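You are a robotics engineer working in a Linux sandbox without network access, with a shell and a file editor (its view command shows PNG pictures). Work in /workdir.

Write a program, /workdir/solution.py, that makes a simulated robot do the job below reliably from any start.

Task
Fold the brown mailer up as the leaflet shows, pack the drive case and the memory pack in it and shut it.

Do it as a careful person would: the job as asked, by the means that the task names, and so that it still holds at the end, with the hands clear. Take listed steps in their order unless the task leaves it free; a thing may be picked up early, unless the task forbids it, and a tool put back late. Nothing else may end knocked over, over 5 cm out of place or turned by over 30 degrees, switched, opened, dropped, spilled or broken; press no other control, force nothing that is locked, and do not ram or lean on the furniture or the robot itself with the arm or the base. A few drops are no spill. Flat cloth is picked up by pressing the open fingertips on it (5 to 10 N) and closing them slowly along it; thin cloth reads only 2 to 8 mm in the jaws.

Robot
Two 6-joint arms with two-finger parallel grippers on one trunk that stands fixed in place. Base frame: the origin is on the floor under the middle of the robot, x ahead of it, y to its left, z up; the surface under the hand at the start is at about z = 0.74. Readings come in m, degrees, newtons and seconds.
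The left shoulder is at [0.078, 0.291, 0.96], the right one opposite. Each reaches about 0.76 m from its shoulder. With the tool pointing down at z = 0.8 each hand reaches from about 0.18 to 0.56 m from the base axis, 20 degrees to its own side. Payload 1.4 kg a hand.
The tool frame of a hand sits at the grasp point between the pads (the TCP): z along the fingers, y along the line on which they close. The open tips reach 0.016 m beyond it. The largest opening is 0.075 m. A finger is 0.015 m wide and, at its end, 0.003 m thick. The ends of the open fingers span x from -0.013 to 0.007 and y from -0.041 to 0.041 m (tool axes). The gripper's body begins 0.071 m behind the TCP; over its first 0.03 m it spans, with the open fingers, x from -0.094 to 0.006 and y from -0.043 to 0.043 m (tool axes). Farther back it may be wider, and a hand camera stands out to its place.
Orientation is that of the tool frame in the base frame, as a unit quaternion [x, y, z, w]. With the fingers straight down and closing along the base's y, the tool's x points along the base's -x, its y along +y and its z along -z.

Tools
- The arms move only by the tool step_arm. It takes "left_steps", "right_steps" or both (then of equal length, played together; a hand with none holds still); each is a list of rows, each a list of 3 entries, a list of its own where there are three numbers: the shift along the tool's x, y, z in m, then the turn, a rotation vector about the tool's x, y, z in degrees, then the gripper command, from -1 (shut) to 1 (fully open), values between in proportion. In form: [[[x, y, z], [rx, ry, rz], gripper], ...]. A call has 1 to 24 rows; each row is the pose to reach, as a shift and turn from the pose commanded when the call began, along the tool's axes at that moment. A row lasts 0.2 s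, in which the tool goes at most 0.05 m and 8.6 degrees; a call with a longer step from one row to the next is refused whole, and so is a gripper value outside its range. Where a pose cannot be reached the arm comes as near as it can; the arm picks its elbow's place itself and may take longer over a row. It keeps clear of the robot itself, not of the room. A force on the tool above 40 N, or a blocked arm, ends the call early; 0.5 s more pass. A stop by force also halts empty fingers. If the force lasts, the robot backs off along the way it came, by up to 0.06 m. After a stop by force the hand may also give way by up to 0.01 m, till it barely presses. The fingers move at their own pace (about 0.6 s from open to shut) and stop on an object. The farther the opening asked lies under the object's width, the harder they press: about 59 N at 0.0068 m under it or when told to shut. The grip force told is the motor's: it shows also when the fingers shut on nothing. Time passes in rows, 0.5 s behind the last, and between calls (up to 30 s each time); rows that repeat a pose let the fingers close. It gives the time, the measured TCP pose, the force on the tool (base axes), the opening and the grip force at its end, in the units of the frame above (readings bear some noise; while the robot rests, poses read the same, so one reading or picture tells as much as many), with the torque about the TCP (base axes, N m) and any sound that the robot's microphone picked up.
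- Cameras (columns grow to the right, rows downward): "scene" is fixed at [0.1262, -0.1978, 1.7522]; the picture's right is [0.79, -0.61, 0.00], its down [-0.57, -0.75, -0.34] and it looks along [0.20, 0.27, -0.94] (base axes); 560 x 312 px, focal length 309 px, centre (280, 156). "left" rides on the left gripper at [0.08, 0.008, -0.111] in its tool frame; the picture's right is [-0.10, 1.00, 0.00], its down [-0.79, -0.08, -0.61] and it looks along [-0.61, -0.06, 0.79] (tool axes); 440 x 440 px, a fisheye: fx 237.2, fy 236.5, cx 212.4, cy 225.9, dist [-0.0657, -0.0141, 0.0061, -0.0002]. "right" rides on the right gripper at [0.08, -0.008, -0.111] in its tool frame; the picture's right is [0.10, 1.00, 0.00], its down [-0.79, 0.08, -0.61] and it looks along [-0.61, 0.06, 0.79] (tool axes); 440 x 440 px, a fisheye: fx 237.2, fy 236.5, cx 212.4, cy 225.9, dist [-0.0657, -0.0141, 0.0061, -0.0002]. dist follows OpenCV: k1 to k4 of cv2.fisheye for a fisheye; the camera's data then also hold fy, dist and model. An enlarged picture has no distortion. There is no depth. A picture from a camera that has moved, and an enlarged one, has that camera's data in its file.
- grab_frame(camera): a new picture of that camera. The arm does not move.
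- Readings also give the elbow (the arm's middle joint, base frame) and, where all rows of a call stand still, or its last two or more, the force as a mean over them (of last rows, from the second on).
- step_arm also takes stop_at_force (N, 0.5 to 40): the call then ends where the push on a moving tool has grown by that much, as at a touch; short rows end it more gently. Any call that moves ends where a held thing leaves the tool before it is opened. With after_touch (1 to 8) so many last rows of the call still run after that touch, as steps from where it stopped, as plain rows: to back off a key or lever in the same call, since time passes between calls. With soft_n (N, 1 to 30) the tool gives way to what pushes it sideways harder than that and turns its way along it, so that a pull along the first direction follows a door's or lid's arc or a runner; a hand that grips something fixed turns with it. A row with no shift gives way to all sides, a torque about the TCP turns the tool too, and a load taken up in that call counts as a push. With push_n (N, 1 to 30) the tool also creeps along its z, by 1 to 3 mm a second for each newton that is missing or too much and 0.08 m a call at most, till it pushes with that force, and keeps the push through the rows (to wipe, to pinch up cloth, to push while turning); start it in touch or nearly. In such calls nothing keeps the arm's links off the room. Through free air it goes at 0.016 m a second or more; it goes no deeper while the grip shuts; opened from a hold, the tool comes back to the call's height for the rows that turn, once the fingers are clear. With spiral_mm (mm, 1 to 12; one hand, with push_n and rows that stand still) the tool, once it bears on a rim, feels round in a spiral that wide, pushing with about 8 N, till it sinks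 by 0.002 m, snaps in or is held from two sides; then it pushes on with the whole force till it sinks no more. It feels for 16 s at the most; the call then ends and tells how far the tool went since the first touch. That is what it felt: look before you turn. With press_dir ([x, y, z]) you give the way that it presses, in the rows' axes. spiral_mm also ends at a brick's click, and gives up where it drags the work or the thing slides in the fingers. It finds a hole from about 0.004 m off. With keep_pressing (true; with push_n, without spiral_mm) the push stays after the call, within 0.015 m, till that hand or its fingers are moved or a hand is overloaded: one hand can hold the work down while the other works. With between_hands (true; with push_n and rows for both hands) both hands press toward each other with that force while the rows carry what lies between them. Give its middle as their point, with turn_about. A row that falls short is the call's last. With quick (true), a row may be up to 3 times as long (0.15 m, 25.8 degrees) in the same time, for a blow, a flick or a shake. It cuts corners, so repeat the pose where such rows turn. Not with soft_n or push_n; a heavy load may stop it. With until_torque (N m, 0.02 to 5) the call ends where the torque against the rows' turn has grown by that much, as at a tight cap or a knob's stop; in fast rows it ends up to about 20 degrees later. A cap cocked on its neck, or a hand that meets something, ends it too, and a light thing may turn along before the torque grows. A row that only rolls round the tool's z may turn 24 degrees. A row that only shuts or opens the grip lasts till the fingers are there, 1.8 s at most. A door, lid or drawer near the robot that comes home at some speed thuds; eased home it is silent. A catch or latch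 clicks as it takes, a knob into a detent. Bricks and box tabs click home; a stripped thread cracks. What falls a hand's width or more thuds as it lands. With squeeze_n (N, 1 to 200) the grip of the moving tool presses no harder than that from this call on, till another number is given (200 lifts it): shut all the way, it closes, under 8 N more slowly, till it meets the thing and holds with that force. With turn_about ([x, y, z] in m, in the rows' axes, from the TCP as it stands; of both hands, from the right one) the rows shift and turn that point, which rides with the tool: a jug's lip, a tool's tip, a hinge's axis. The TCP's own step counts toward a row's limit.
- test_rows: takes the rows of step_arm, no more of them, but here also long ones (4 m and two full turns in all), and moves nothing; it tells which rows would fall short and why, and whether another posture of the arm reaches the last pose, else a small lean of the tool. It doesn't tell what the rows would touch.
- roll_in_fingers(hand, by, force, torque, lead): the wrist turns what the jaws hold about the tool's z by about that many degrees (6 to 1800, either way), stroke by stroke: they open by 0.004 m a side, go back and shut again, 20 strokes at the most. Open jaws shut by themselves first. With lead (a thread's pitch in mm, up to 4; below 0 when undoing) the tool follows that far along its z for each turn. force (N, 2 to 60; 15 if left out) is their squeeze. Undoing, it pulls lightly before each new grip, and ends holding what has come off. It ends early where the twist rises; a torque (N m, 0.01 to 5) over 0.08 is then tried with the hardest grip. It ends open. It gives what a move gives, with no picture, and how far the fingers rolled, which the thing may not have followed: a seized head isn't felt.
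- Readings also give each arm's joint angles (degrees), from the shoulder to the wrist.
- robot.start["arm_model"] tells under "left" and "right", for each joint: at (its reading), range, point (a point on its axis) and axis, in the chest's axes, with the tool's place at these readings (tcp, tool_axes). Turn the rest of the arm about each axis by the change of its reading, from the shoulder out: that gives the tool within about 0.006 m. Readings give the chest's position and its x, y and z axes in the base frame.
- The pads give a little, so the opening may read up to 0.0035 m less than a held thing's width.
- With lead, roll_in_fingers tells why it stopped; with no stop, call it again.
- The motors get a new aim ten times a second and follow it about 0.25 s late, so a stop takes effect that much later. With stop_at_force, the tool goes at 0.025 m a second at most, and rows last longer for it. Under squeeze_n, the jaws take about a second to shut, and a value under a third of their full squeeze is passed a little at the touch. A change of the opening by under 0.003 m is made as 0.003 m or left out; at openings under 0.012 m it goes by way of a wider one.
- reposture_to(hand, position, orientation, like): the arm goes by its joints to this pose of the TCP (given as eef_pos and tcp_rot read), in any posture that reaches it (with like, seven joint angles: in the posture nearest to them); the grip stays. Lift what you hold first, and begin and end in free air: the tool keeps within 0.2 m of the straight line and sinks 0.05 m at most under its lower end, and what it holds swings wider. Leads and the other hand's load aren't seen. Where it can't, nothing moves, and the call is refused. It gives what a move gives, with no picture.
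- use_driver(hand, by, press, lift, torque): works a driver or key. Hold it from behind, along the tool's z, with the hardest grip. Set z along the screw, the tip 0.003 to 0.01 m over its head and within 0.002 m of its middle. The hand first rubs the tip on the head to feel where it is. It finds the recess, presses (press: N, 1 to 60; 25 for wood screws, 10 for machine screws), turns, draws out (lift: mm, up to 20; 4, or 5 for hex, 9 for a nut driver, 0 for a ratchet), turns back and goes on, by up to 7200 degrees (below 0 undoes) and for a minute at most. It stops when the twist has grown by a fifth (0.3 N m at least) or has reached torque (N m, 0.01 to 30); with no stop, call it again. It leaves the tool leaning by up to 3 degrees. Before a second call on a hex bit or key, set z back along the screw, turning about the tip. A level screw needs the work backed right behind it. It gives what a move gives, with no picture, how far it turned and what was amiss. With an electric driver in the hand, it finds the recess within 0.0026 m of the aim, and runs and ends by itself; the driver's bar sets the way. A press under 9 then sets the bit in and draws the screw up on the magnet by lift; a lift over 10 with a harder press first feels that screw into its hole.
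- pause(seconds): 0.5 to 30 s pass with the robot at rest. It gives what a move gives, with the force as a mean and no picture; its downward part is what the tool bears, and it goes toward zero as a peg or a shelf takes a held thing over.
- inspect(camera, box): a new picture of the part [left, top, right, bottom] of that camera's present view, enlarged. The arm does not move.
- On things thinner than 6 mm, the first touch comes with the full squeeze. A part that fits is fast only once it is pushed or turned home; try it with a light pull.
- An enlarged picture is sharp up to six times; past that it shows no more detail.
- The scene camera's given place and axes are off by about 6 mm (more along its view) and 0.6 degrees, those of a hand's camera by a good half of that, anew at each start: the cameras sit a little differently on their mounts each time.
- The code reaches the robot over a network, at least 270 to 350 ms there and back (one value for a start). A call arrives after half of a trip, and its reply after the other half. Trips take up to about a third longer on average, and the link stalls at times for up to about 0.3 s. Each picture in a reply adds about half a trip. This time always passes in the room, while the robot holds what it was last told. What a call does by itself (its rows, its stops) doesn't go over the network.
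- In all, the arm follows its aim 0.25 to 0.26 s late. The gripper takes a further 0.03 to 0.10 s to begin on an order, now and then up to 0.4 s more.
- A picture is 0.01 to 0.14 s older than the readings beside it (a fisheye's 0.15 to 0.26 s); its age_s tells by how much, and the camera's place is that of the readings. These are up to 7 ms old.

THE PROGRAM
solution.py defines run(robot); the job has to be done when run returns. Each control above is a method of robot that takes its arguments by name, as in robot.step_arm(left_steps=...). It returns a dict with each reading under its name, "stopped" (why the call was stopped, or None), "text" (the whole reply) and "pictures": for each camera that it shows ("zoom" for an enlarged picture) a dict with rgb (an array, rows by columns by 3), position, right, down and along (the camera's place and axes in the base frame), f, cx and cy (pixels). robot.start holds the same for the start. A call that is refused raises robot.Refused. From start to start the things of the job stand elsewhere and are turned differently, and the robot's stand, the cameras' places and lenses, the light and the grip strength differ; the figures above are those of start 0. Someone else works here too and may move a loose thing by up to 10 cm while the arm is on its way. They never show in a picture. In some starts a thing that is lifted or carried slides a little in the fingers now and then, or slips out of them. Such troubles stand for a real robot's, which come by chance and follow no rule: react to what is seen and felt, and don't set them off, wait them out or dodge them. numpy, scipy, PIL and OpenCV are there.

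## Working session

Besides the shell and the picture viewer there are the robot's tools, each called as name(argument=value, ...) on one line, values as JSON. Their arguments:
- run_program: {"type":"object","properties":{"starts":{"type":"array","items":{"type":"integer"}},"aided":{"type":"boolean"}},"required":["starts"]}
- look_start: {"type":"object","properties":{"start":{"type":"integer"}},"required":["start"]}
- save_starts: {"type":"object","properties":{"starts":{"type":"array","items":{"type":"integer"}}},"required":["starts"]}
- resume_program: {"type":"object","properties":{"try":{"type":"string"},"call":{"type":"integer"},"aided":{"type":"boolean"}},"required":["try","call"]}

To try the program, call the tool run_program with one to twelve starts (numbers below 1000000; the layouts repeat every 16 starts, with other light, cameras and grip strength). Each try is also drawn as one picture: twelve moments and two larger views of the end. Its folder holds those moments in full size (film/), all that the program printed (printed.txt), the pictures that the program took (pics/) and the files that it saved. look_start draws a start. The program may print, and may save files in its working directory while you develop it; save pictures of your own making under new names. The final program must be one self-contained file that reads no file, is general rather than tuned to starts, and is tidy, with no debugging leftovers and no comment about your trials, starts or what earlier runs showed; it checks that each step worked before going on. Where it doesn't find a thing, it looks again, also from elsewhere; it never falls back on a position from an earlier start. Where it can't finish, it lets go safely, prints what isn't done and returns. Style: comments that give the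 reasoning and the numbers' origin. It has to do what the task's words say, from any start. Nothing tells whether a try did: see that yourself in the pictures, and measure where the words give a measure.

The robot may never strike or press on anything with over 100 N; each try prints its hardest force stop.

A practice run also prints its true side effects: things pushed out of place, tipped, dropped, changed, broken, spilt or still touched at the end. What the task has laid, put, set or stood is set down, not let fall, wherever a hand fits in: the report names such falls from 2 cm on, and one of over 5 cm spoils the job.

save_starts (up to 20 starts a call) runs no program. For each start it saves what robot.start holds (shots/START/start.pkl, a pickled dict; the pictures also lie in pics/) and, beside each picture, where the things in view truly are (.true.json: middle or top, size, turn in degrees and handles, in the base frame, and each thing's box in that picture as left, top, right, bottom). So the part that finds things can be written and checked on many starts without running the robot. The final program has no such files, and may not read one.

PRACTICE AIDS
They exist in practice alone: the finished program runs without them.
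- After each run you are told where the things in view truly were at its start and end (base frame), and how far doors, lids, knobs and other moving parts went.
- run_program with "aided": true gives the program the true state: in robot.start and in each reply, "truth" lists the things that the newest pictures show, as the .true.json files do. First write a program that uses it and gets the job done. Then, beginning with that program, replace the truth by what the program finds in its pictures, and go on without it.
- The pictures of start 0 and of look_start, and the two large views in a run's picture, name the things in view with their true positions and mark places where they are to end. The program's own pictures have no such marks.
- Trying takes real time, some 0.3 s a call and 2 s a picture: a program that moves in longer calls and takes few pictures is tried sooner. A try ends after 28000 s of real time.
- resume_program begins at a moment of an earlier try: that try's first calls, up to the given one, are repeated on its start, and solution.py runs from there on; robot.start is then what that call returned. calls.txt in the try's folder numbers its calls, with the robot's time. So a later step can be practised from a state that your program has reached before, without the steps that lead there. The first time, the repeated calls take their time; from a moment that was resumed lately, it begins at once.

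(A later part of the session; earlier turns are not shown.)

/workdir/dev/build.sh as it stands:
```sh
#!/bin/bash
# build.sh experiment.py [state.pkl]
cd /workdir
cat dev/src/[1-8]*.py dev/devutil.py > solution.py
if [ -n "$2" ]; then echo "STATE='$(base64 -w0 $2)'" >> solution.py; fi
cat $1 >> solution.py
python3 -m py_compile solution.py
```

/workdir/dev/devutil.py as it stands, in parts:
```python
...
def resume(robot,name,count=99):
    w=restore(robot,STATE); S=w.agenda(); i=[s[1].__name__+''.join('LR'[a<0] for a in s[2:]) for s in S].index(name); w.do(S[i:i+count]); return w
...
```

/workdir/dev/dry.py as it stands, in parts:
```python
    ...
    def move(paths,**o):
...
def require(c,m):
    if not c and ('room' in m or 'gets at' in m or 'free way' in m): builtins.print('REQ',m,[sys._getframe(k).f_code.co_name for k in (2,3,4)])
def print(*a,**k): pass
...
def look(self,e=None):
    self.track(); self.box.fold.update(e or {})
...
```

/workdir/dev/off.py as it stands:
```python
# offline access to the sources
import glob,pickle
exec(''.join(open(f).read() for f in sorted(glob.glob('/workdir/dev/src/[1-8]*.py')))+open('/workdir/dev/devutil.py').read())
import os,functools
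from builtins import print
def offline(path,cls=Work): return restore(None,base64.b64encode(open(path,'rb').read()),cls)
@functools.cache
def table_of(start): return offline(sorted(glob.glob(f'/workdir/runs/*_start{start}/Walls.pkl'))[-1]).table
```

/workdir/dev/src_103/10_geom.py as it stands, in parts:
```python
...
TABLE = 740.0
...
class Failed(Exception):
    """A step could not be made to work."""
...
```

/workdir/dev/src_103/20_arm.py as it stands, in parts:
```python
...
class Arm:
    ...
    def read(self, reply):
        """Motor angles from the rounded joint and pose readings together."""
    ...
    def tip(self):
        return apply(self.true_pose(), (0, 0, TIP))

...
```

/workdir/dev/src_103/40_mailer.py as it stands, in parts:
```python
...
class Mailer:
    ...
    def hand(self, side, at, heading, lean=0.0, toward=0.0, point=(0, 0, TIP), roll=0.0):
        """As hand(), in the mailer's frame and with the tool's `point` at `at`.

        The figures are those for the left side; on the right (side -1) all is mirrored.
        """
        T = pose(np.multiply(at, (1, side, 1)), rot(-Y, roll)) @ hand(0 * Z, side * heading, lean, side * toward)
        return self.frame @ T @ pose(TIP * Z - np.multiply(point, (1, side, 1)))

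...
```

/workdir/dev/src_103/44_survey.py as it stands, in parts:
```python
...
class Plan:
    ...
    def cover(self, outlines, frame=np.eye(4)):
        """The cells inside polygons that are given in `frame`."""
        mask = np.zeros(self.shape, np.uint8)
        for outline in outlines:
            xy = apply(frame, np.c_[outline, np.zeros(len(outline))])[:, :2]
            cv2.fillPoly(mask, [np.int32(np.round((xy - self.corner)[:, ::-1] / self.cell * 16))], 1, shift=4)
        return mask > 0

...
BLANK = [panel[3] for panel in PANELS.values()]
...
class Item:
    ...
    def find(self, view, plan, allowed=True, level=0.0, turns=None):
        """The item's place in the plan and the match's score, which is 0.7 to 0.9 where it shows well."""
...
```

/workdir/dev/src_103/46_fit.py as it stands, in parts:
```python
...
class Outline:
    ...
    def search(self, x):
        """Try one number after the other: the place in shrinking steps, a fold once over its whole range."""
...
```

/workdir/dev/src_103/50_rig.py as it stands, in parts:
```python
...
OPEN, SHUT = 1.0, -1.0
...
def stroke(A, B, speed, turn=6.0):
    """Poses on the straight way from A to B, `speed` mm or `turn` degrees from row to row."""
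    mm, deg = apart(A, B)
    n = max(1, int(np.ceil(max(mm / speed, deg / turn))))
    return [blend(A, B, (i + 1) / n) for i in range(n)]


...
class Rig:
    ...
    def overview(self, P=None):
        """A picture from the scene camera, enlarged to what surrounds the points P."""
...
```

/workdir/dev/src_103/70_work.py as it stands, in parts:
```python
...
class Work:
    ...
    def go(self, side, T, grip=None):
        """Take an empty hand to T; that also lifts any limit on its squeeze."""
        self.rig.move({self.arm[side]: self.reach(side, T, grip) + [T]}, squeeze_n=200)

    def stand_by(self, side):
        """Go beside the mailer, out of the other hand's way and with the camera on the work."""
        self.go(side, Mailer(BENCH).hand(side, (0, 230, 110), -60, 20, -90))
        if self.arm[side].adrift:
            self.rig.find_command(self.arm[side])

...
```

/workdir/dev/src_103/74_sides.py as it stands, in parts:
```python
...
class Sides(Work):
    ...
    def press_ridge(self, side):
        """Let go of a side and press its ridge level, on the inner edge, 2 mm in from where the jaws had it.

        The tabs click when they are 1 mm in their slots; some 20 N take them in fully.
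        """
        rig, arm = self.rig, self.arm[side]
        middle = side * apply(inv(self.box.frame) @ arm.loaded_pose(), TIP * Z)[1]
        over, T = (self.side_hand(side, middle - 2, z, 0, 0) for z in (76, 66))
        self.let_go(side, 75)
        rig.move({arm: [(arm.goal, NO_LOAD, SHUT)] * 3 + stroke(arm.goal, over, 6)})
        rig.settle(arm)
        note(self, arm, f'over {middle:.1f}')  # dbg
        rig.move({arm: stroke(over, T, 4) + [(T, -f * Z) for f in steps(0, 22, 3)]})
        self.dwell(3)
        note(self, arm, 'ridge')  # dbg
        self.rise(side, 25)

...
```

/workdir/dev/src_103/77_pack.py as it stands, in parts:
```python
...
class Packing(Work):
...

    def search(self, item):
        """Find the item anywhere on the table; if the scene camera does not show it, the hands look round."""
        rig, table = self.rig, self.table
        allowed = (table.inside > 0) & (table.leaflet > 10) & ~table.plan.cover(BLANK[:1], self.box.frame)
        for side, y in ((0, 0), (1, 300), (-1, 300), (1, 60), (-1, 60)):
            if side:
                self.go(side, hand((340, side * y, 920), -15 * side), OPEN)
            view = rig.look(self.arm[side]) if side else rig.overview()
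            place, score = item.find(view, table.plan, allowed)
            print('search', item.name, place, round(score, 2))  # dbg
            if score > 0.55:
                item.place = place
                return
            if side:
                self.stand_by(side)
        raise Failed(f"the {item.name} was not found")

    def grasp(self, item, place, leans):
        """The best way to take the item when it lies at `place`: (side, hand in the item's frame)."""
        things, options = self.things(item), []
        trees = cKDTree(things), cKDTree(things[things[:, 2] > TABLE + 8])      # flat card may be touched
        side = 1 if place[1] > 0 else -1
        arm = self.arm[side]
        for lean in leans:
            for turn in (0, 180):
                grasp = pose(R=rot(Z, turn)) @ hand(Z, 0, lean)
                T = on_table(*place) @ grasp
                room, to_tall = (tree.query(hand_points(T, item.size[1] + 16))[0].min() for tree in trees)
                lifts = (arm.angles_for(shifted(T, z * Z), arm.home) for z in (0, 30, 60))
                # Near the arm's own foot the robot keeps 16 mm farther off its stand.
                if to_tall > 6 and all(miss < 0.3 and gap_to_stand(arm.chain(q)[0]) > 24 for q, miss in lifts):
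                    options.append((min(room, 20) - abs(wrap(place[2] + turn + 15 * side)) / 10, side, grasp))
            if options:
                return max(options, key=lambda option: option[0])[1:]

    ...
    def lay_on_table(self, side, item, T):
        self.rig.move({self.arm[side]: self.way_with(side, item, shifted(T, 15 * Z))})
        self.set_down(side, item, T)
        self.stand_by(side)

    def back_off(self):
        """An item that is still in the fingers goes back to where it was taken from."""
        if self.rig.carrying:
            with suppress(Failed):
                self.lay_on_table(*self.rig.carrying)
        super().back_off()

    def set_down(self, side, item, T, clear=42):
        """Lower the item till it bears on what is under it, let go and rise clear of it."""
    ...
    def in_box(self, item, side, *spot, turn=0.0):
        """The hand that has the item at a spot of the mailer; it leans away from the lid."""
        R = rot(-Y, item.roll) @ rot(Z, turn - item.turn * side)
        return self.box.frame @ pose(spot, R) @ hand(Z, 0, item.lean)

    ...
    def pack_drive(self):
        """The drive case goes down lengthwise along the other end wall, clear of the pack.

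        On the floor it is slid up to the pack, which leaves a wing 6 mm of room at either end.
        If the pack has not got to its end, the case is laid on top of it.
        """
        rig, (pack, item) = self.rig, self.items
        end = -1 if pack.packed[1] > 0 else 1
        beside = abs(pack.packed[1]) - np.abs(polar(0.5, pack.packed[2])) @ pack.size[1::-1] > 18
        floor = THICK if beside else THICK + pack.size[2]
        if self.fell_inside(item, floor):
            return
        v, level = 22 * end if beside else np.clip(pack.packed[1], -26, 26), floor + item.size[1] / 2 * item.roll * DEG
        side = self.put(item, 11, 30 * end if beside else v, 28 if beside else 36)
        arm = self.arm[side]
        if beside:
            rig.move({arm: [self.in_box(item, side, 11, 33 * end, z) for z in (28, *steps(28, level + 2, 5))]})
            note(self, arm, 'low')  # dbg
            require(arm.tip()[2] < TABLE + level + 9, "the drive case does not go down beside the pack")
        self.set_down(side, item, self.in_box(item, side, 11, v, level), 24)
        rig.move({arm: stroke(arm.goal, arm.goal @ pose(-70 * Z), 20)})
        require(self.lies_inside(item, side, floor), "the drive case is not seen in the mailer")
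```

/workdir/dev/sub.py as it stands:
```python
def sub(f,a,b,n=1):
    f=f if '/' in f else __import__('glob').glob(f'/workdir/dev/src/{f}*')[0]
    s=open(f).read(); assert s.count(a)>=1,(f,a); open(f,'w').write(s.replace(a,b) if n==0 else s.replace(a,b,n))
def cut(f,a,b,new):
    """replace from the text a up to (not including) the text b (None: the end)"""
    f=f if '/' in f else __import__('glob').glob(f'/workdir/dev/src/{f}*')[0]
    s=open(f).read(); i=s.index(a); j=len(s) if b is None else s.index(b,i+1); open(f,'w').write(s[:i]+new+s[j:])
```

```bash
cd /workdir; cat dev/src/55_free.py; sed -n 84,141p dev/src/44_survey.py
```

```text
# ------------------------------------------------------------------ free air

# The hand's shape in the tool frame, from its stated sizes and its own camera's pictures.
# A finger is a blade: straight on the camera's side, sloping to the motor on the other.
FINGER = np.array([(x, y, z) for z in (16, 8, 0, -10, -20, -30, -40, -50, -60, -70)
                   for x, in grid((np.interp(z, (-50, -28, 16), (-94, -48, -5)), 6.5), step=14)
                   for y in (0, np.interp(z, (-62, -45, -16, 16), (30, 21, 8.7, 2.4)))])
HOUSING = [grid((-94, 6), (-48, 48), (-105, -71), step=20),         # the fingers' runners
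           grid((-78, -10), (-34, 34), (-160, -105), step=24),      # the motor
           grid((-10, 70), (-8, 8), (-135, -118), step=20),         # the camera's stalk
           grid((70, 100), (-24, 24), (-138, -102), step=18)]       # the camera
# Spheres (middle, radius) that the robot keeps clear of its own stand, as test_rows tells.
GUARDED = np.array([(86, 7, -121, 33), (30, 0, -128, 30), (-34, 0, -60, 85), (-35, 0, -155, 57),
                    (0, -32, 0, 35), (0, 32, 0, 35)], float)


def hand_parts(opening):
    finger = FINGER + opening / 2 * Y
    return [finger, finger * (1, -1, 1), *HOUSING]


def hand_points(T, opening):
    return apply(T, np.concatenate(hand_parts(opening)))


def forearm_points(arm, q, first=2):
    """Points along the middle of the forearm and the wrist, which are 38 mm thick about it."""
    T, joints, _ = arm.chain(q + arm.bend(q, arm.way, arm.error))
    line = apply(arm.foot(arm.error), [*joints[first:5], apply(T, (-44, 0, -150))])
    return along_edges([line], 25)[0]


def hide_arm(view, arm, T):
    """Mark the part of the picture that the arm, with its hand at T, covers."""
    mask, eye = np.zeros(view.open.shape, np.uint8), view.camera[:3, 3]
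    for part in hand_parts(arm.opening):
        P = apply(T, part)
        if np.linalg.norm(P - eye, axis=1).min() > 30 and ((P - eye) @ view.camera[:3, 2]).min() > 0:
            cv2.fillConvexPoly(mask, cv2.convexHull(np.int32(view.project(P))), 1)
    P = forearm_points(arm, arm.q, 1)
    for uv, away in zip(view.project(P), P - eye):
        if away @ view.camera[:3, 2] > 50:
            cv2.circle(mask, tuple(map(int, uv)), int(view.lens["f"] * 50 / np.linalg.norm(away)), 1, -1)
    view.open &= cv2.dilate(mask, np.ones((9, 9))) == 0


def gap_to_stand(T):
    P = apply(T, GUARDED[:, :3])
    a, b = P[:, 0] - 146, np.abs(P[:, 2] - 824) - 26
    inside = np.minimum(np.maximum(a, b), 0)
    return (np.hypot(np.maximum(a, 0), np.maximum(b, 0)) + inside - GUARDED[:, 3]).min()


def free_way(rig, arm, T, things, held=np.empty((0, 3)), wanted=22.0):
    """Poses that take the arm to T, `wanted` mm clear of the points `things` and of the robot.

    Near an end that is itself closer, the way only must not get any closer than that.
    """
    other = rig.arms[arm is rig.left]
    opening = max(arm.opening, 37.5 * (arm.grip + 1))
    solids = ((cKDTree(things), 0), (cKDTree(hand_points(other.goal, other.opening)), 12),
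              (cKDTree(forearm_points(other, other.aim)), 45))

    def gaps(P, q):
        hand, links = np.r_[hand_points(P, opening), apply(P, held)], forearm_points(arm, q)
        near = [min(tree.query(hand, distance_upper_bound=110)[0].min(),
                    tree.query(links, distance_upper_bound=150)[0].min() - 38) - radius
                for tree, radius in solids]
        return np.array([*near, gap_to_stand(P), hand[:, 2].min() - TABLE])

    ends = gaps(arm.goal, arm.aim), gaps(T, arm.angles_for(T, arm.aim)[0])
    needed, best = np.minimum(*ends) - 4, (-np.inf, None)
    detours = [np.array([back, out * arm.side, up]) for up in (0, 45, 90, 150, 220)
               for out in (0, 70, 150) for back in (0, -70)]
    for detour in sorted(detours, key=np.linalg.norm):
        level = max(arm.goal[2, 3], T[2, 3])
        stops = [shifted(P, detour + (level - P[2, 3]) * Z) for P in (arm.goal, T)]
        stops = [T] if not detour.any() else stops + [T]
        way, start, q = [], arm.goal, arm.aim
        for stop in stops:
            leg, q = swing(arm, start, q, stop)
            way, start = way + leg, stop
        worst = -np.inf if any(miss > 4.5 for *_, miss in way) else np.inf
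        tips = np.array([P[:3, 3] for P, *_ in way])
        from_ends = np.linalg.norm(tips[:, None] - [arm.goal[:3, 3], T[:3, 3]], axis=2).min(1)
        for (P, q, _), mm in zip(way, from_ends):
            if worst < best[0]:
                break
            worst = min(worst, (gaps(P, q) - np.minimum(needed + 0.1 * mm, wanted)).min())
        if best[1] is None or worst > best[0] + 1.5 or worst >= 0:
            best = worst, way
        if worst >= 0:
            break
    print("      way", arm.name, len(best[1]), round(best[0], 1), detour) if best[0] < 0 else None  # dbg
    require(best[0] > -8, f"the {arm.name} hand has no free way")
    return [P for P, *_ in best[1]]


def swing(arm, A, q, B, speed=24):
    """The way from pose A, at angles q, to pose B: the tips go straight, the joints turn evenly.

    Returns (pose, angles, miss) for each row, and the angles at B.
    """
    goal = arm.angles_for(B, q)[0]
    ends = [apply(P, TIP * Z) for P in (A, B)]

    def at(f):
        R = B[:3, :3] if f == 1 else arm.true_pose(q + (goal - q) * f)[:3, :3]
        return pose(ends[0] + (ends[1] - ends[0]) * f - TIP * R[:, 2], R)

    coarse = [at(f) for f in np.linspace(0, 1, 5)]
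    n = 4 * max(max(mm / speed, deg / 7.5) for mm, deg in map(apart, coarse, coarse[1:]))
    rows = []
    for f in steps(0, 1, 1 / max(n, 1)):
        rows.append((at(f), *arm.angles_for(at(f), q + (goal - q) * f)))
    return rows, goal


        xy, mask = self.plan.xy[rim[:, 0, 1], rim[:, 0, 0]], np.zeros(view.open.shape, np.uint8)
        cv2.fillPoly(mask, [np.int32(view.project(np.c_[xy, np.full(len(xy), TABLE)]).clip(-9e3, 9e3))], 1)
        cv2.fillConvexPoly(mask, cv2.convexHull(np.int32(view.project(self.points).clip(-9e3, 9e3))), 0)
        return mask > 0

    def at(self, image, P):
        """Values of one of the plan's images under the points P."""
        cells = (np.atleast_2d(P)[:, :2] - self.plan.corner) / self.plan.cell
        return map_coordinates(image, cells.T, order=1)


def largest_blob(mask):
    _, labels, stats, _ = cv2.connectedComponentsWithStats(np.uint8(mask))
    return labels == 1 + np.argmax(np.r_[stats[1:, cv2.CC_STAT_AREA], 0])


class Item:
    """A thing to pack: its size, and its place as x, y and the direction of its long side."""

    def __init__(self, name, size, white, squeeze, turn, lean, roll):
        self.name, self.size, self.white, self.place = name, np.array(size, float), white, None
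        self.in_hand = self.packed = None   # its points in the hand that carries it; its place in the mailer
        self.squeeze = squeeze              # N: ample for its weight, and light enough for a carton
        self.turn = turn                    # of its long side in the mailer
        self.lean, self.roll = lean, roll   # of the fingers along and across it, so that the hand fits in
        self.outline = rectangle(*np.outer(size[:2], (-0.5, 0.5)).ravel())

    def points(self):
        a, b, c = self.size
        return apply(on_table(*self.place), grid((-a / 2, a / 2), (-b / 2, b / 2), (0, c), step=16))

    def evidence(self, view):
        """For each pixel, 1 if it can show the item and -1 if it shows mat or card."""
        ground = view.card | view.mat & ~view.bright
        return np.float32(np.where(ground, -1, view.bright == self.white) * (view.light > 30) * view.open)

    def contrast(self, view, image, frame):
        """How well the rim of the item's top, about the origin of `frame`, lies on edges of the picture."""
        P, way = (np.c_[a, np.zeros(len(a))] for a in along_edges([self.outline + self.outline[:1]], 2))
        way = way @ frame[:3, :3].T
        uv, n = view.across(apply(frame, P), way, cross(way, Z))
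        jump = sum(np.abs(view.sample(layer, uv + n) - view.sample(layer, uv - n)) for layer in image)
        return (jump / (jump + 0.15) * view.sample(np.float32(view.open), uv)).sum()

    def find(self, view, plan, allowed=True, level=0.0, turns=None):
        """The item's place in the plan and the match's score, which is 0.7 to 0.9 where it shows well."""
        turns = np.arange(-90, 90, 1.5 * plan.cell) if turns is None else turns
        place, score = plan.match(plan.lay(view, self.evidence(view), level + 0.8 * self.size[2]),
                                  [self.outline], turns, allowed)
        # The item's sides are lost in its shadow; only the rim of its top is sharp.
        image = np.log(view.light + 20), view.brown
        for step in (1, 0.5):
            for axis in rot(Z, place[2]).T[[1, 2, 0]]:
                place = max((place + k * step * axis for k in range(-5, 6)),
                            key=lambda x: self.contrast(view, image, shifted(on_table(*x), (level + self.size[2]) * Z)))
        return place, score
```

```bash
cd /workdir; cat > /tmp/p.py <<'EOF'
exec(open('/workdir/dev/sub.py').read())
cut('77','    def search(self, item):','    def grasp(self','''    def search(self, item):
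        """Find the item anywhere in reach; unless the scene camera shows it plainly, the hands look round."""
        rig, table = self.rig, self.table
        allowed = (table.inside > 0) & (table.leaflet > 10) & (table.plan.xy[..., 0] < 650)
        allowed &= ~table.plan.cover(BLANK[:1], self.box.frame)
        finds = []
        for side, y in ((0, 0), (1, 300), (-1, 300), (1, 60), (-1, 60)):
            if side:
                self.go(side, hand((340, side * y, 920), -15 * side), OPEN)
            finds.append(item.find(rig.look(self.arm[side]) if side else rig.overview(), table.plan, allowed))
            print('search', item.name, finds[-1][0], round(finds[-1][1], 2))  # dbg
            place, score = max(finds, key=lambda find: find[1])
            if score > 0.65:
                break
            if side:
                self.stand_by(side)
        require(score > 0.55, f"the {item.name} was not found")
        item.place = place

''')
sub('77','''        if self.rig.carrying:
            with suppress(Failed):
                self.lay_on_table(*self.rig.carrying)
''','''        if self.rig.carrying:
            side, item, T = self.rig.carrying
            item.in_hand = np.r_[item.in_hand, item.in_hand + 15 * Z]       # it may have slid down in them
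            with suppress(Failed):
                self.lay_on_table(side, item, T)
''')
sub('77','''            require(arm.tip()[2] < TABLE + level + 9, "the drive case does not go down beside the pack")
''','''            if arm.tip()[2] > TABLE + level + 9:
                rig.move({arm: stroke(arm.goal, self.in_box(item, side, 1, 18 * end, 110), 12)})
                raise Failed("the drive case does not go down beside the pack")
''')
sub('74','on the inner edge, 2 mm in from where','on the inner edge, 3.5 mm in from where')
sub('74','middle - 2, z','middle - 3.5, z')
EOF
python3 /tmp/p.py
cat > dev/x2.py <<'EOF'
def run_really(robot): resume(robot,'press_home',1)
EOF
dev/build.sh dev/x2.py runs/103_start229/press_home.pkl; cat dev/x0.py; export OMP_NUM_THREADS=1; timeout 500 python3 dev/dry.py 5 2>&1 | tail -20
```

```text
USE_TRUTH=False
5 440 dri->[512. 352. 170.] {'squeeze_wing/r/miss': -1}
```

resume_program(try="103_start229", call=280, aided=true)

```text
start 229: the program ran to its end; ended at 636 s after 26 calls; force stops 0; side effects: none; picture: runs/104_start229/film.png
truly, at the start (base frame, m): brown mailer middle [0.444, -0.136, 0.741], turned -117.0 degrees; drive case middle [0.498, 0.332, 0.748], turned -114.0 degrees; brown mailer inside top [0.448, -0.137, 0.743], turned -117.0 degrees; memory pack middle [0.502, -0.405, 0.748], turned 39.0 degrees; brown mailer right front ear middle [0.318, -0.198, 0.741], turned to -0.0 degrees (shut 90.0, open 0.0); brown mailer right outer wall middle [0.387, -0.246, 0.741], turned to -0.0 degrees (shut 90.0, open 0.0); brown mailer right wall top middle [0.371, -0.276, 0.741], turned to 0.0 degrees (shut 90.0, open 0.0); brown mailer right inner wall middle [0.356, -0.305, 0.741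], turned to 0.0 degrees (shut 90.0, open 0.0); brown mailer front wall middle [0.369, -0.097, 0.741], turned to 0.0 degrees (shut 90.0, open 0.0); brown mailer right back ear middle [0.465, -0.275, 0.741], turned to 0.0 degrees (shut 90.0, open 0.0); brown mailer back wall middle [0.519, -0.175, 0.741], turned to -0.0 degrees (shut 90.0, open 0.0); brown mailer left front ear middle [0.423, 0.004, 0.741], turned to -0.0 degrees (shut 90.0, open 0.0); brown mailer right lid wing middle [0.545, -0.306, 0.741], turned to 0.0 degrees (shut 90.0, open 0.0); brown mailer left outer wall middle [0.501, -0.026, 0.741], turned to -0.0 degrees (shut 90.0, open 0.0); brown mailer lid middle [0.593, -0.213, 0.741], turned to -0.0 degrees (shut 90.0, open 0.0); brown mailer left back ear middle [0.57, -0.073, 0.741], turned to 0.0 degrees (shut 90.0, open 0.0)
truly, at the end (base frame, m): brown mailer middle [0.432, 0.003, 0.741], turned -89.0 degrees; drive case middle [0.495, 0.363, 0.748], turned 170.0 degrees; brown mailer inside top [0.436, 0.003, 0.743], turned -89.0 degrees; memory pack middle [0.502, -0.405, 0.748], turned 39.0 degrees; brown mailer left lid wing middle [0.486, 0.107, 0.855], turned to 1.4 degrees (shut 90.0, open 0.0); brown mailer right lid wing middle [0.488, -0.101, 0.855], turned to 0.0 degrees (shut 90.0, open 0.0); brown mailer left wall top middle [0.431, 0.093, 0.802], turned to 93.7 degrees (shut 90.0, open 0.0); brown mailer right wall top middle [0.433, -0.088, 0.802], turned to 90.9 degrees (shut 90.0, open 0.0); brown mailer left outer wall middle [0.431, 0.096, 0.772], turned to 89.6 degrees (shut 90.0, open 0.0); brown mailer left inner wall middle [0.431, 0.089, 0.772], turned to 85.6 degrees (shut 90.0, open 0.0); brown mailer right outer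 wall middle [0.433, -0.091, 0.772], turned to 89.5 degrees (shut 90.0, open 0.0); brown mailer right inner wall middle [0.433, -0.084, 0.772], turned to 88.5 degrees (shut 90.0, open 0.0); brown mailer lid middle [0.487, 0.003, 0.855], turned to 0.6 degrees (shut 90.0, open 0.0); brown mailer tuck flap middle [0.488, 0.003, 0.934], turned to 0.1 degrees (shut 90.0, open 0.0); brown mailer front wall middle [0.378, 0.002, 0.772], turned to 89.1 degrees (shut 90.0, open 0.0); brown mailer back wall middle [0.487, 0.003, 0.772], turned to 89.1 degrees (shut 90.0, open 0.0)
truly, parts that move: brown mailer right front ear turns from 90 (shut) to 0 (open) degrees: -0 at the start, -27.4 to 140.5 on the way, 89.5 at the end; brown mailer right outer wall turns from 90 (shut) to 0 (open) degrees: -0 at the start, -0 to 90.5 on the way, 89.5 at the end; brown mailer right wall top turns from 90 (shut) to 0 (open) degrees: 0 at the start, 0 to 100 on the way, 90.9 at the end; brown mailer right inner wall turns from 90 (shut) to 0 (open) degrees: 0 at the start, 0 to 111.5 on the way, 88.5 at the end; brown mailer front wall turns from 90 (shut) to 0 (open) degrees: 0 at the start, 0 to 146.2 on the way, 89.1 at the end; brown mailer right back ear turns from 90 (shut) to 0 (open) degrees: 0 at the start, -22.5 to 137.4 on the way, 89.5 at the end; brown mailer back wall turns from 90 (shut) to 0 (open) degrees: -0 at the start, -0.1 to 145.9 on the way, 89.1 at the end; brown mailer left front ear turns from 90 (shut) to 0 (open) degrees: -0 at the start, -27.4 to 140.4 on the way, 89.5 at the end
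The mailer is folded, packed and shut.
```

```bash
cd /workdir; cat runs/104_start229/out.txt; dev/build.sh dev/x0.py
```

```text
--- press_home t=0 call 0
   over 87.9 [-22.1 -86.1  74.3] [3. 2. 0.] front=88 feL=90 beL=90 outerL=90 topL=80 innerL=100 feR=90 beR=90 outerR=90 topR=80 innerR=99
   ridge [-25.1 -85.2  63.5] [ 0. -0. 22.] topR=94 innerR=86
   deep [ -29.7 -100.9   10.6] [1. 1. 0.] 
   shut 8.5 [-26.4 -86.1  11.1] [1. 3. 2.] topR=92 innerR=88
   over 91.0 [-19.6  87.2  75.2] [ 3. -1. -1.] 
   ridge [-23.5  85.8  62.7] [ 1. -0. 20.] topL=95 innerL=86
L1 Job.press_home+10 [422.1   1.5   0.5] err [ 0.9 -0.8 -0. ] lid:2(+1) outerL:89(-1) outerR:88(-1) q 0.9 | 
The mailer is folded, packed and shut.
```

run_program(starts=[300,301,302,303,304,305,306,307,308,309,310,311], aided=true)

```text
start 300: the program ran to its end; ended at 940 s after 481 calls; force stops 0; side effects: none; picture: runs/105_start300/film.png
truly, at the start (base frame, m): brown mailer middle [0.459, -0.015, 0.741], turned -79.0 degrees; drive case middle [0.561, 0.254, 0.748], turned -173.0 degrees; brown mailer inside top [0.462, -0.014, 0.743], turned -79.0 degrees; memory pack middle [0.519, -0.301, 0.748], turned -61.0 degrees; brown mailer left inner wall middle [0.422, 0.173, 0.741], turned to 0.0 degrees (shut 90.0, open 0.0); brown mailer left wall top middle [0.429, 0.14, 0.741], turned to 0.0 degrees (shut 90.0, open 0.0); brown mailer right front ear middle [0.398, -0.142, 0.741], turned to -0.0 degrees (shut 90.0, open 0.0); brown mailer right inner wall middle [0.495, -0.203, 0.741], turned to 0.0 degrees (shut 90.0, open 0.0); brown mailer left front ear middle [0.355, 0.081, 0.741], turned to -0.0 degrees (shut 90.0, open 0.0); brown mailer left outer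 wall middle [0.435, 0.107, 0.741], turned to -0.0 degrees (shut 90.0, open 0.0); brown mailer right wall top middle [0.488, -0.17, 0.741], turned to 0.0 degrees (shut 90.0, open 0.0)
truly, at the end (base frame, m): brown mailer middle [0.43, -0.008, 0.741], turned -90.0 degrees; brown mailer right wall top middle [0.429, -0.098, 0.802], turned to 91.5 degrees (shut 90.0, open 0.0); brown mailer right outer wall middle [0.429, -0.101, 0.772], turned to 89.5 degrees (shut 90.0, open 0.0); brown mailer right lid wing middle [0.43, -0.09, 0.778], turned to 90.1 degrees (shut 90.0, open 0.0); brown mailer right inner wall middle [0.429, -0.094, 0.772], turned to 87.8 degrees (shut 90.0, open 0.0); brown mailer left wall top middle [0.43, 0.082, 0.802], turned to 93.6 degrees (shut 90.0, open 0.0); brown mailer left outer wall middle [0.43, 0.086, 0.772], turned to 89.6 degrees (shut 90.0, open 0.0); brown mailer left inner wall middle [0.43, 0.078, 0.772], turned to 85.7 degrees (shut 90.0, open 0.0); brown mailer left lid wing middle [0.431, 0.074, 0.778], turned to 90.3 degrees (shut 90.0, open 0.0); brown mailer lid middle [0.43, -0.008, 0.8], turned to 91.3 degrees (shut 90.0, open 0.0); brown mailer back wall middle [0.483, -0.008, 0.772], turned to 91.2 degrees (shut 90.0, open 0.0); brown mailer tuck flap middle [0.378, -0.008, 0.771], turned to 88.3 degrees (shut 90.0, open 0.0); brown mailer front wall middle [0.375, -0.008, 0.772], turned to 89.2 degrees (shut 90.0, open 0.0); mailer leaflet middle [0.886, -0.057, 0.873], turned -90.0 degrees
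truly, parts that move: brown mailer left inner wall turns from 90 (shut) to 0 (open) degrees: 0 at the start, 0 to 108.5 on the way, 85.7 at the end; brown mailer left wall top turns from 90 (shut) to 0 (open) degrees: 0 at the start, 0 to 97.1 on the way, 93.6 at the end; brown mailer right front ear turns from 90 (shut) to 0 (open) degrees: -0 at the start, -26.5 to 144.3 on the way, 89.5 at the end; brown mailer right inner wall turns from 90 (shut) to 0 (open) degrees: 0 at the start, 0 to 110 on the way, 87.8 at the end; brown mailer left front ear turns from 90 (shut) to 0 (open) degrees: -0 at the start, -26.5 to 140.9 on the way, 89.5 at the end; brown mailer left outer wall turns from 90 (shut) to 0 (open) degrees: -0 at the start, -0.1 to 90.4 on the way, 89.6 at the end; brown mailer right wall top turns from 90 (shut) to 0 (open) degrees: 0 at the start, 0 to 100 on the way, 91.5 at the end; brown mailer right outer wall turns from 90 (shut) to 0 (open) degrees: -0 at the start, -0 to 90.5 on the way, 89.5 at the end
The mailer is folded, packed and shut.

start 301: the program ran to its end; ended at 988 s after 482 calls; force stops 0; side effects: none; picture: runs/105_start301/film.png
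truly, at the start (base frame, m): brown mailer middle [0.335, 0.01, 0.741], turned -63.0 degrees; drive case middle [0.351, 0.369, 0.748], turned 11.0 degrees; brown mailer inside top [0.339, 0.012, 0.743], turned -63.0 degrees; memory pack middle [0.344, -0.303, 0.748], turned 70.0 degrees; brown mailer right front ear middle [0.312, -0.129, 0.741], turned to -0.0 degrees (shut 90.0, open 0.0); brown mailer right outer wall middle [0.391, -0.101, 0.741], turned to -0.0 degrees (shut 90.0, open 0.0); brown mailer right wall top middle [0.406, -0.131, 0.741], turned to 0.0 degrees (shut 90.0, open 0.0); brown mailer front wall middle [0.26, -0.028, 0.741], turned to 0.0 degrees (shut 90.0, open 0.0); brown mailer right inner wall middle [0.421, -0.161, 0.741], turned to 0.0 degrees (shut 90.0, open 0.0); brown mailer left outer wall middle [0.28, 0.121, 0.741], turned to -0.0 degrees (shut 90.0, open 0.0); brown mailer left wall top middle [0.265, 0.151, 0.741], turned to 0.0 degrees (shut 90.0, open 0.0); brown mailer left back ear middle [0.359, 0.149, 0.741], turned to 0.0 degrees (shut 90.0, open 0.0); brown mailer right back ear middle [0.461, -0.055, 0.741], turned to 0.0 degrees (shut 90.0, open 0.0); brown mailer left inner wall middle [0.25, 0.181, 0.741], turned to 0.0 degrees (shut 90.0, open 0.0); brown mailer left front ear middle [0.21, 0.074, 0.741], turned to -0.0 degrees (shut 90.0, open 0.0); brown mailer back wall middle [0.411, 0.048, 0.741], turned to -0.0 degrees (shut 90.0, open 0.0)
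truly, at the end (base frame, m): brown mailer middle [0.421, -0.002, 0.741], turned -89.0 degrees; brown mailer right wall top middle [0.422, -0.092, 0.802], turned to 91.4 degrees (shut 90.0, open 0.0); brown mailer right outer wall middle [0.422, -0.096, 0.772], turned to 89.5 degrees (shut 90.0, open 0.0); brown mailer right lid wing middle [0.423, -0.084, 0.778], turned to 90.2 degrees (shut 90.0, open 0.0); brown mailer right inner wall middle [0.422, -0.088, 0.772], turned to 87.9 degrees (shut 90.0, open 0.0); brown mailer left wall top middle [0.42, 0.088, 0.802], turned to 92.8 degrees (shut 90.0, open 0.0); brown mailer left outer wall middle [0.419, 0.092, 0.772], turned to 89.6 degrees (shut 90.0, open 0.0); brown mailer left inner wall middle [0.42, 0.084, 0.772], turned to 86.5 degrees (shut 90.0, open 0.0); brown mailer left lid wing middle [0.421, 0.08, 0.778], turned to 90.3 degrees (shut 90.0, open 0.0); brown mailer lid middle [0.421, -0.002, 0.8], turned to 91.2 degrees (shut 90.0, open 0.0); brown mailer back wall middle [0.474, -0.001, 0.772], turned to 91.2 degrees (shut 90.0, open 0.0); brown mailer tuck flap middle [0.369, -0.003, 0.771], turned to 88.4 degrees (shut 90.0, open 0.0); brown mailer front wall middle [0.366, -0.003, 0.772], turned to 89.2 degrees (shut 90.0, open 0.0); mailer leaflet middle [0.732, 0.102, 0.873], turned -91.0 degrees
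truly, parts that move: brown mailer right front ear turns from 90 (shut) to 0 (open) degrees: -0 at the start, -24.9 to 138.2 on the way, 89.5 at the end; brown mailer right outer wall turns from 90 (shut) to 0 (open) degrees: -0 at the start, -0 to 90.4 on the way, 89.5 at the end; brown mailer right wall top turns from 90 (shut) to 0 (open) degrees: 0 at the start, -0.1 to 99.9 on the way, 91.4 at the end; brown mailer front wall turns from 90 (shut) to 0 (open) degrees: 0 at the start, 0 to 145.3 on the way, 89.2 at the end; brown mailer right inner wall turns from 90 (shut) to 0 (open) degrees: 0 at the start, -0.1 to 110.4 on the way, 87.9 at the end; brown mailer left outer wall turns from 90 (shut) to 0 (open) degrees: -0 at the start, -0.1 to 90.4 on the way, 89.6 at the end; brown mailer left wall top turns from 90 (shut) to 0 (open) degrees: 0 at the start, 0 to 98.6 on the way, 92.8 at the end; brown mailer left back ear turns from 90 (shut) to 0 (open) degrees: 0 at the start, -24.1 to 142.8 on the way, 89.5 at the end
The mailer is folded, packed and shut.

start 302: the program ran to its end; ended at 955 s after 476 calls; force stops 0; side effects: none; picture: runs/105_start302/film.png
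truly, at the start (base frame, m): brown mailer middle [0.34, -0.059, 0.741], turned -136.0 degrees; drive case middle [0.331, 0.363, 0.748], turned 44.0 degrees; brown mailer inside top [0.343, -0.061, 0.743], turned -136.0 degrees; memory pack middle [0.355, -0.35, 0.748], turned 66.0 degrees; brown mailer right back ear middle [0.316, -0.197, 0.741], turned to 0.0 degrees (shut 90.0, open 0.0); brown mailer left front ear middle [0.365, 0.08, 0.741], turned to -0.0 degrees (shut 90.0, open 0.0); brown mailer right lid wing middle [0.381, -0.252, 0.741], turned to 0.0 degrees (shut 90.0, open 0.0); brown mailer back wall middle [0.399, -0.12, 0.741], turned to -0.0 degrees (shut 90.0, open 0.0); brown mailer front wall middle [0.282, 0.002, 0.741], turned to 0.0 degrees (shut 90.0, open 0.0); brown mailer right outer wall middle [0.251, -0.145, 0.741], turned to -0.0 degrees (shut 90.0, open 0.0); brown mailer lid middle [0.456, -0.179, 0.741], turned to -0.0 degrees (shut 90.0, open 0.0); brown mailer right wall top middle [0.227, -0.168, 0.741], turned to 0.0 degrees (shut 90.0, open 0.0); brown mailer left outer wall middle [0.43, 0.027, 0.741], turned to -0.0 degrees (shut 90.0, open 0.0); brown mailer left wall top middle [0.454, 0.051, 0.741], turned to 0.0 degrees (shut 90.0, open 0.0); brown mailer right inner wall middle [0.203, -0.191, 0.741], turned to 0.0 degrees (shut 90.0, open 0.0); brown mailer left inner wall middle [0.478, 0.074, 0.741], turned to 0.0 degrees (shut 90.0, open 0.0)
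truly, at the end (base frame, m): brown mailer right wall top middle [0.428, -0.089, 0.802], turned to 91.8 degrees (shut 90.0, open 0.0); brown mailer right outer wall middle [0.428, -0.092, 0.772], turned to 89.6 degrees (shut 90.0, open 0.0); brown mailer right lid wing middle [0.428, -0.081, 0.778], turned to 89.2 degrees (shut 90.0, open 0.0); brown mailer right inner wall middle [0.428, -0.085, 0.772], turned to 87.5 degrees (shut 90.0, open 0.0); brown mailer left wall top middle [0.423, 0.091, 0.802], turned to 93.6 degrees (shut 90.0, open 0.0); brown mailer left outer wall middle [0.423, 0.095, 0.772], turned to 89.6 degrees (shut 90.0, open 0.0); brown mailer left inner wall middle [0.424, 0.088, 0.772], turned to 85.7 degrees (shut 90.0, open 0.0); brown mailer left lid wing middle [0.425, 0.083, 0.778], turned to 90.1 degrees (shut 90.0, open 0.0); brown mailer lid middle [0.426, 0.001, 0.8], turned to 91.2 degrees (shut 90.0, open 0.0); brown mailer back wall middle [0.479, 0.002, 0.772], turned to 91.2 degrees (shut 90.0, open 0.0); brown mailer tuck flap middle [0.374, 0.0, 0.771], turned to 88.4 degrees (shut 90.0, open 0.0); brown mailer front wall middle [0.371, 0.0, 0.772], turned to 89.2 degrees (shut 90.0, open 0.0); mailer leaflet middle [0.727, -0.068, 0.873], turned -92.0 degrees
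truly, parts that move: brown mailer right back ear turns from 90 (shut) to 0 (open) degrees: 0 at the start, -21.6 to 146.2 on the way, 89.5 at the end; brown mailer left front ear turns from 90 (shut) to 0 (open) degrees: -0 at the start, -26.3 to 143.1 on the way, 89.5 at the end; brown mailer right lid wing turns from 90 (shut) to 0 (open) degrees: 0 at the start, 0 to 150.1 on the way, 89.2 at the end; brown mailer back wall turns from 90 (shut) to 0 (open) degrees: -0 at the start, -0.1 to 145.6 on the way, 91.2 at the end; brown mailer front wall turns from 90 (shut) to 0 (open) degrees: 0 at the start, 0 to 145.8 on the way, 89.2 at the end; brown mailer right outer wall turns from 90 (shut) to 0 (open) degrees: -0 at the start, -0.1 to 90.4 on the way, 89.6 at the end; brown mailer lid turns from 90 (shut) to 0 (open) degrees: -0 at the start, -1.6 to 91.3 on the way, 91.2 at the end; brown mailer right wall top turns from 90 (shut) to 0 (open) degrees: 0 at the start, 0 to 99.8 on the way, 91.8 at the end
The mailer is folded, packed and shut.

start 303: the program ran to its end; ended at 1024 s after 508 calls; force stops 0; side effects: none; picture: runs/105_start303/film.png
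truly, at the start (base frame, m): brown mailer middle [0.358, -0.137, 0.741], turned -48.0 degrees; drive case middle [0.315, 0.313, 0.748], turned -173.0 degrees; brown mailer inside top [0.361, -0.135, 0.743], turned -48.0 degrees; memory pack middle [0.293, -0.359, 0.748], turned 133.0 degrees; brown mailer left inner wall middle [0.23, 0.005, 0.741], turned to 0.0 degrees (shut 90.0, open 0.0); brown mailer front wall middle [0.295, -0.193, 0.741], turned to 0.0 degrees (shut 90.0, open 0.0); brown mailer left wall top middle [0.252, -0.02, 0.741], turned to 0.0 degrees (shut 90.0, open 0.0); brown mailer right front ear middle [0.372, -0.277, 0.741], turned to -0.0 degrees (shut 90.0, open 0.0); brown mailer left outer wall middle [0.275, -0.045, 0.741], turned to -0.0 degrees (shut 90.0, open 0.0); brown mailer left back ear middle [0.344, 0.003, 0.741], turned to 0.0 degrees (shut 90.0, open 0.0); brown mailer right outer wall middle [0.44, -0.23, 0.741], turned to -0.0 degrees (shut 90.0, open 0.0); brown mailer right wall top middle [0.463, -0.255, 0.741], turned to 0.0 degrees (shut 90.0, open 0.0); brown mailer left lid wing middle [0.413, 0.052, 0.741], turned to 0.0 degrees (shut 90.0, open 0.0); brown mailer left front ear middle [0.22, -0.108, 0.741], turned to -0.0 degrees (shut 90.0, open 0.0); brown mailer right inner wall middle [0.485, -0.28, 0.741], turned to 0.0 degrees (shut 90.0, open 0.0); brown mailer back wall middle [0.421, -0.081, 0.741], turned to -0.0 degrees (shut 90.0, open 0.0)
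truly, at the end (base frame, m): brown mailer right wall top middle [0.424, -0.093, 0.802], turned to 91.5 degrees (shut 90.0, open 0.0); brown mailer right outer wall middle [0.424, -0.097, 0.772], turned to 89.5 degrees (shut 90.0, open 0.0); brown mailer right lid wing middle [0.425, -0.085, 0.778], turned to 90.6 degrees (shut 90.0, open 0.0); brown mailer left wall top middle [0.424, 0.087, 0.802], turned to 93.1 degrees (shut 90.0, open 0.0); brown mailer left outer wall middle [0.424, 0.09, 0.772], turned to 89.6 degrees (shut 90.0, open 0.0); brown mailer left inner wall middle [0.424, 0.083, 0.772], turned to 86.2 degrees (shut 90.0, open 0.0); brown mailer left lid wing middle [0.425, 0.079, 0.778], turned to 90.2 degrees (shut 90.0, open 0.0); brown mailer lid middle [0.425, -0.003, 0.8], turned to 91.3 degrees (shut 90.0, open 0.0); brown mailer back wall middle [0.478, -0.003, 0.772], turned to 91.2 degrees (shut 90.0, open 0.0); brown mailer tuck flap middle [0.373, -0.003, 0.771], turned to 88.3 degrees (shut 90.0, open 0.0); brown mailer front wall middle [0.37, -0.003, 0.772], turned to 89.2 degrees (shut 90.0, open 0.0); mailer leaflet middle [0.716, -0.113, 0.873], turned -100.0 degrees
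truly, parts that move: brown mailer left inner wall turns from 90 (shut) to 0 (open) degrees: 0 at the start, 0 to 110 on the way, 86.2 at the end; brown mailer front wall turns from 90 (shut) to 0 (open) degrees: 0 at the start, 0 to 145.5 on the way, 89.2 at the end; brown mailer left wall top turns from 90 (shut) to 0 (open) degrees: 0 at the start, 0 to 98.6 on the way, 93.1 at the end; brown mailer right front ear turns from 90 (shut) to 0 (open) degrees: -0 at the start, -25.4 to 141.5 on the way, 89.5 at the end; brown mailer left outer wall turns from 90 (shut) to 0 (open) degrees: -0 at the start, -0.1 to 90.4 on the way, 89.6 at the end; brown mailer left back ear turns from 90 (shut) to 0 (open) degrees: 0 at the start, -21.8 to 144.1 on the way, 89.5 at the end; brown mailer right outer wall turns from 90 (shut) to 0 (open) degrees: -0 at the start, -0 to 90.4 on the way, 89.5 at the end; brown mailer right wall top turns from 90 (shut) to 0 (open) degrees: 0 at the start, -0.1 to 99.8 on the way, 91.5 at the end
Trouble in making room round the mailer: stopped in row 19 (right hand): the held thing left the tool; the commanded pose is now the measured one.
The mailer is folded, packed and shut.

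start 304: the program ran to its end; ended at 1117 s after 586 calls; force stops 0; side effects: none; picture: runs/105_start304/film.png
truly, at the start (base frame, m): brown mailer middle [0.354, 0.054, 0.741], turned -101.0 degrees; drive case middle [0.408, 0.379, 0.748], turned 37.0 degrees; brown mailer inside top [0.358, 0.053, 0.743], turned -101.0 degrees; memory pack middle [0.419, -0.237, 0.748], turned 175.0 degrees; brown mailer right front ear middle [0.25, -0.041, 0.741], turned to -0.0 degrees (shut 90.0, open 0.0); brown mailer right outer wall middle [0.33, -0.068, 0.741], turned to -0.0 degrees (shut 90.0, open 0.0); brown mailer right wall top middle [0.323, -0.101, 0.741], turned to 0.0 degrees (shut 90.0, open 0.0); brown mailer right inner wall middle [0.317, -0.134, 0.741], turned to 0.0 degrees (shut 90.0, open 0.0); brown mailer front wall middle [0.271, 0.07, 0.741], turned to 0.0 degrees (shut 90.0, open 0.0); brown mailer right back ear middle [0.413, -0.074, 0.741], turned to 0.0 degrees (shut 90.0, open 0.0); brown mailer left front ear middle [0.295, 0.182, 0.741], turned to -0.0 degrees (shut 90.0, open 0.0); brown mailer left wall top middle [0.385, 0.209, 0.741], turned to 0.0 degrees (shut 90.0, open 0.0); brown mailer left inner wall middle [0.391, 0.241, 0.741], turned to 0.0 degrees (shut 90.0, open 0.0); brown mailer left outer wall middle [0.378, 0.175, 0.741], turned to -0.0 degrees (shut 90.0, open 0.0); brown mailer back wall middle [0.437, 0.037, 0.741], turned to -0.0 degrees (shut 90.0, open 0.0); brown mailer left back ear middle [0.458, 0.149, 0.741], turned to 0.0 degrees (shut 90.0, open 0.0)
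truly, at the end (base frame, m): brown mailer middle [0.386, 0.019, 0.741], turned -72.0 degrees; brown mailer right wall top middle [0.414, -0.066, 0.802], turned to 93.1 degrees (shut 90.0, open 0.0); brown mailer right outer wall middle [0.415, -0.07, 0.772], turned to 89.6 degrees (shut 90.0, open 0.0); brown mailer right lid wing middle [0.412, -0.059, 0.778], turned to 88.8 degrees (shut 90.0, open 0.0); brown mailer right inner wall middle [0.413, -0.063, 0.772], turned to 86.4 degrees (shut 90.0, open 0.0); brown mailer left wall top middle [0.358, 0.105, 0.802], turned to 93.6 degrees (shut 90.0, open 0.0); brown mailer left outer wall middle [0.357, 0.108, 0.772], turned to 89.6 degrees (shut 90.0, open 0.0); brown mailer left lid wing middle [0.361, 0.097, 0.778], turned to 91.2 degrees (shut 90.0, open 0.0); brown mailer left inner wall middle [0.359, 0.101, 0.772], turned to 85.8 degrees (shut 90.0, open 0.0); brown mailer lid middle [0.386, 0.019, 0.8], turned to 91.2 degrees (shut 90.0, open 0.0); brown mailer back wall middle [0.436, 0.036, 0.772], turned to 91.2 degrees (shut 90.0, open 0.0); brown mailer tuck flap middle [0.337, 0.003, 0.771], turned to 88.3 degrees (shut 90.0, open 0.0); brown mailer front wall middle [0.334, 0.002, 0.772], turned to 89.2 degrees (shut 90.0, open 0.0); mailer leaflet middle [0.766, 0.118, 0.873], turned -82.0 degrees
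truly, parts that move: brown mailer right front ear turns from 90 (shut) to 0 (open) degrees: -0 at the start, -24.4 to 142.4 on the way, 89.5 at the end; brown mailer right outer wall turns from 90 (shut) to 0 (open) degrees: -0 at the start, -0 to 90.4 on the way, 89.6 at the end; brown mailer right wall top turns from 90 (shut) to 0 (open) degrees: 0 at the start, 0 to 100 on the way, 93.1 at the end; brown mailer right inner wall turns from 90 (shut) to 0 (open) degrees: 0 at the start, -0.2 to 110.2 on the way, 86.4 at the end; brown mailer front wall turns from 90 (shut) to 0 (open) degrees: 0 at the start, 0 to 145.2 on the way, 89.2 at the end; brown mailer right back ear turns from 90 (shut) to 0 (open) degrees: 0 at the start, -26 to 143.2 on the way, 89.5 at the end; brown mailer left front ear turns from 90 (shut) to 0 (open) degrees: -0 at the start, -24.4 to 140.6 on the way, 89.5 at the end; brown mailer left wall top turns from 90 (shut) to 0 (open) degrees: 0 at the start, 0 to 97.9 on the way, 93.6 at the end
Trouble in shutting the lid: the flap did not go in.
Trouble in shutting the lid: the flap did not go in.
Trouble in shutting the lid: the flap did not go in.
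The mailer is folded, packed and shut.

start 305: the program ran to its end; ended at 1005 s after 514 calls; force stops 1, the hardest at 40 N; side effects: none; picture: runs/105_start305/film.png
truly, at the start (base frame, m): brown mailer middle [0.447, -0.158, 0.741], turned -55.0 degrees; drive case middle [0.471, 0.293, 0.748], turned -29.0 degrees; brown mailer inside top [0.45, -0.156, 0.743], turned -55.0 degrees; memory pack middle [0.501, -0.435, 0.748], turned -10.0 degrees; brown mailer right front ear middle [0.444, -0.299, 0.741], turned to -0.0 degrees (shut 90.0, open 0.0)
truly, at the end (base frame, m): brown mailer middle [0.424, -0.001, 0.741], turned -89.0 degrees; brown mailer right wall top middle [0.426, -0.091, 0.803], turned to 80.3 degrees (shut 90.0, open 0.0); brown mailer right outer wall middle [0.426, -0.094, 0.772], turned to 89.6 degrees (shut 90.0, open 0.0); brown mailer right inner wall middle [0.425, -0.087, 0.774], turned to 98.9 degrees (shut 90.0, open 0.0); brown mailer right lid wing middle [0.426, -0.083, 0.778], turned to 89.0 degrees (shut 90.0, open 0.0); brown mailer left wall top middle [0.423, 0.09, 0.802], turned to 92.5 degrees (shut 90.0, open 0.0); brown mailer left outer wall middle [0.423, 0.093, 0.772], turned to 89.6 degrees (shut 90.0, open 0.0); brown mailer left inner wall middle [0.423, 0.086, 0.772], turned to 86.9 degrees (shut 90.0, open 0.0); brown mailer left lid wing middle [0.424, 0.082, 0.778], turned to 89.0 degrees (shut 90.0, open 0.0); brown mailer lid middle [0.424, 0.0, 0.8], turned to 91.3 degrees (shut 90.0, open 0.0); brown mailer back wall middle [0.478, 0.0, 0.772], turned to 91.2 degrees (shut 90.0, open 0.0); brown mailer tuck flap middle [0.373, -0.001, 0.771], turned to 88.3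 degrees (shut 90.0, open 0.0); brown mailer front wall middle [0.37, -0.001, 0.772], turned to 89.2 degrees (shut 90.0, open 0.0); mailer leaflet middle [0.839, -0.032, 0.873], turned -81.0 degrees
truly, parts that move: brown mailer right front ear turns from 90 (shut) to 0 (open) degrees: -0 at the start, -31.6 to 143.4 on the way, 90 at the end; brown mailer front wall turns from 90 (shut) to 0 (open) degrees: 0 at the start, 0 to 148 on the way, 89.2 at the end; brown mailer right outer wall turns from 90 (shut) to 0 (open) degrees: -0 at the start, -0 to 90.4 on the way, 89.6 at the end; brown mailer right wall top turns from 90 (shut) to 0 (open) degrees: 0 at the start, 0 to 99.8 on the way, 80.3 at the end; brown mailer right inner wall turns from 90 (shut) to 0 (open) degrees: 0 at the start, 0 to 110.2 on the way, 98.9 at the end; brown mailer left front ear turns from 90 (shut) to 0 (open) degrees: -0 at the start, -31.6 to 141.6 on the way, 89.5 at the end; brown mailer right back ear turns from 90 (shut) to 0 (open) degrees: 0 at the start, -25.3 to 148.5 on the way, 89.5 at the end; brown mailer left back ear turns from 90 (shut) to 0 (open) degrees: 0 at the start, -25.3 to 139.3 on the way, 89.5 at the end
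Trouble in standing the front wall up: stopped in row 2 (right hand): the force on the tool passed its limit at 40 N (the readings are from after the stop); the commanded pose is now the measured one.
The mailer is folded, packed and shut.

start 306: the program ran to its end; ended at 1047 s after 521 calls; force stops 0; side effects: none; picture: runs/105_start306/film.png
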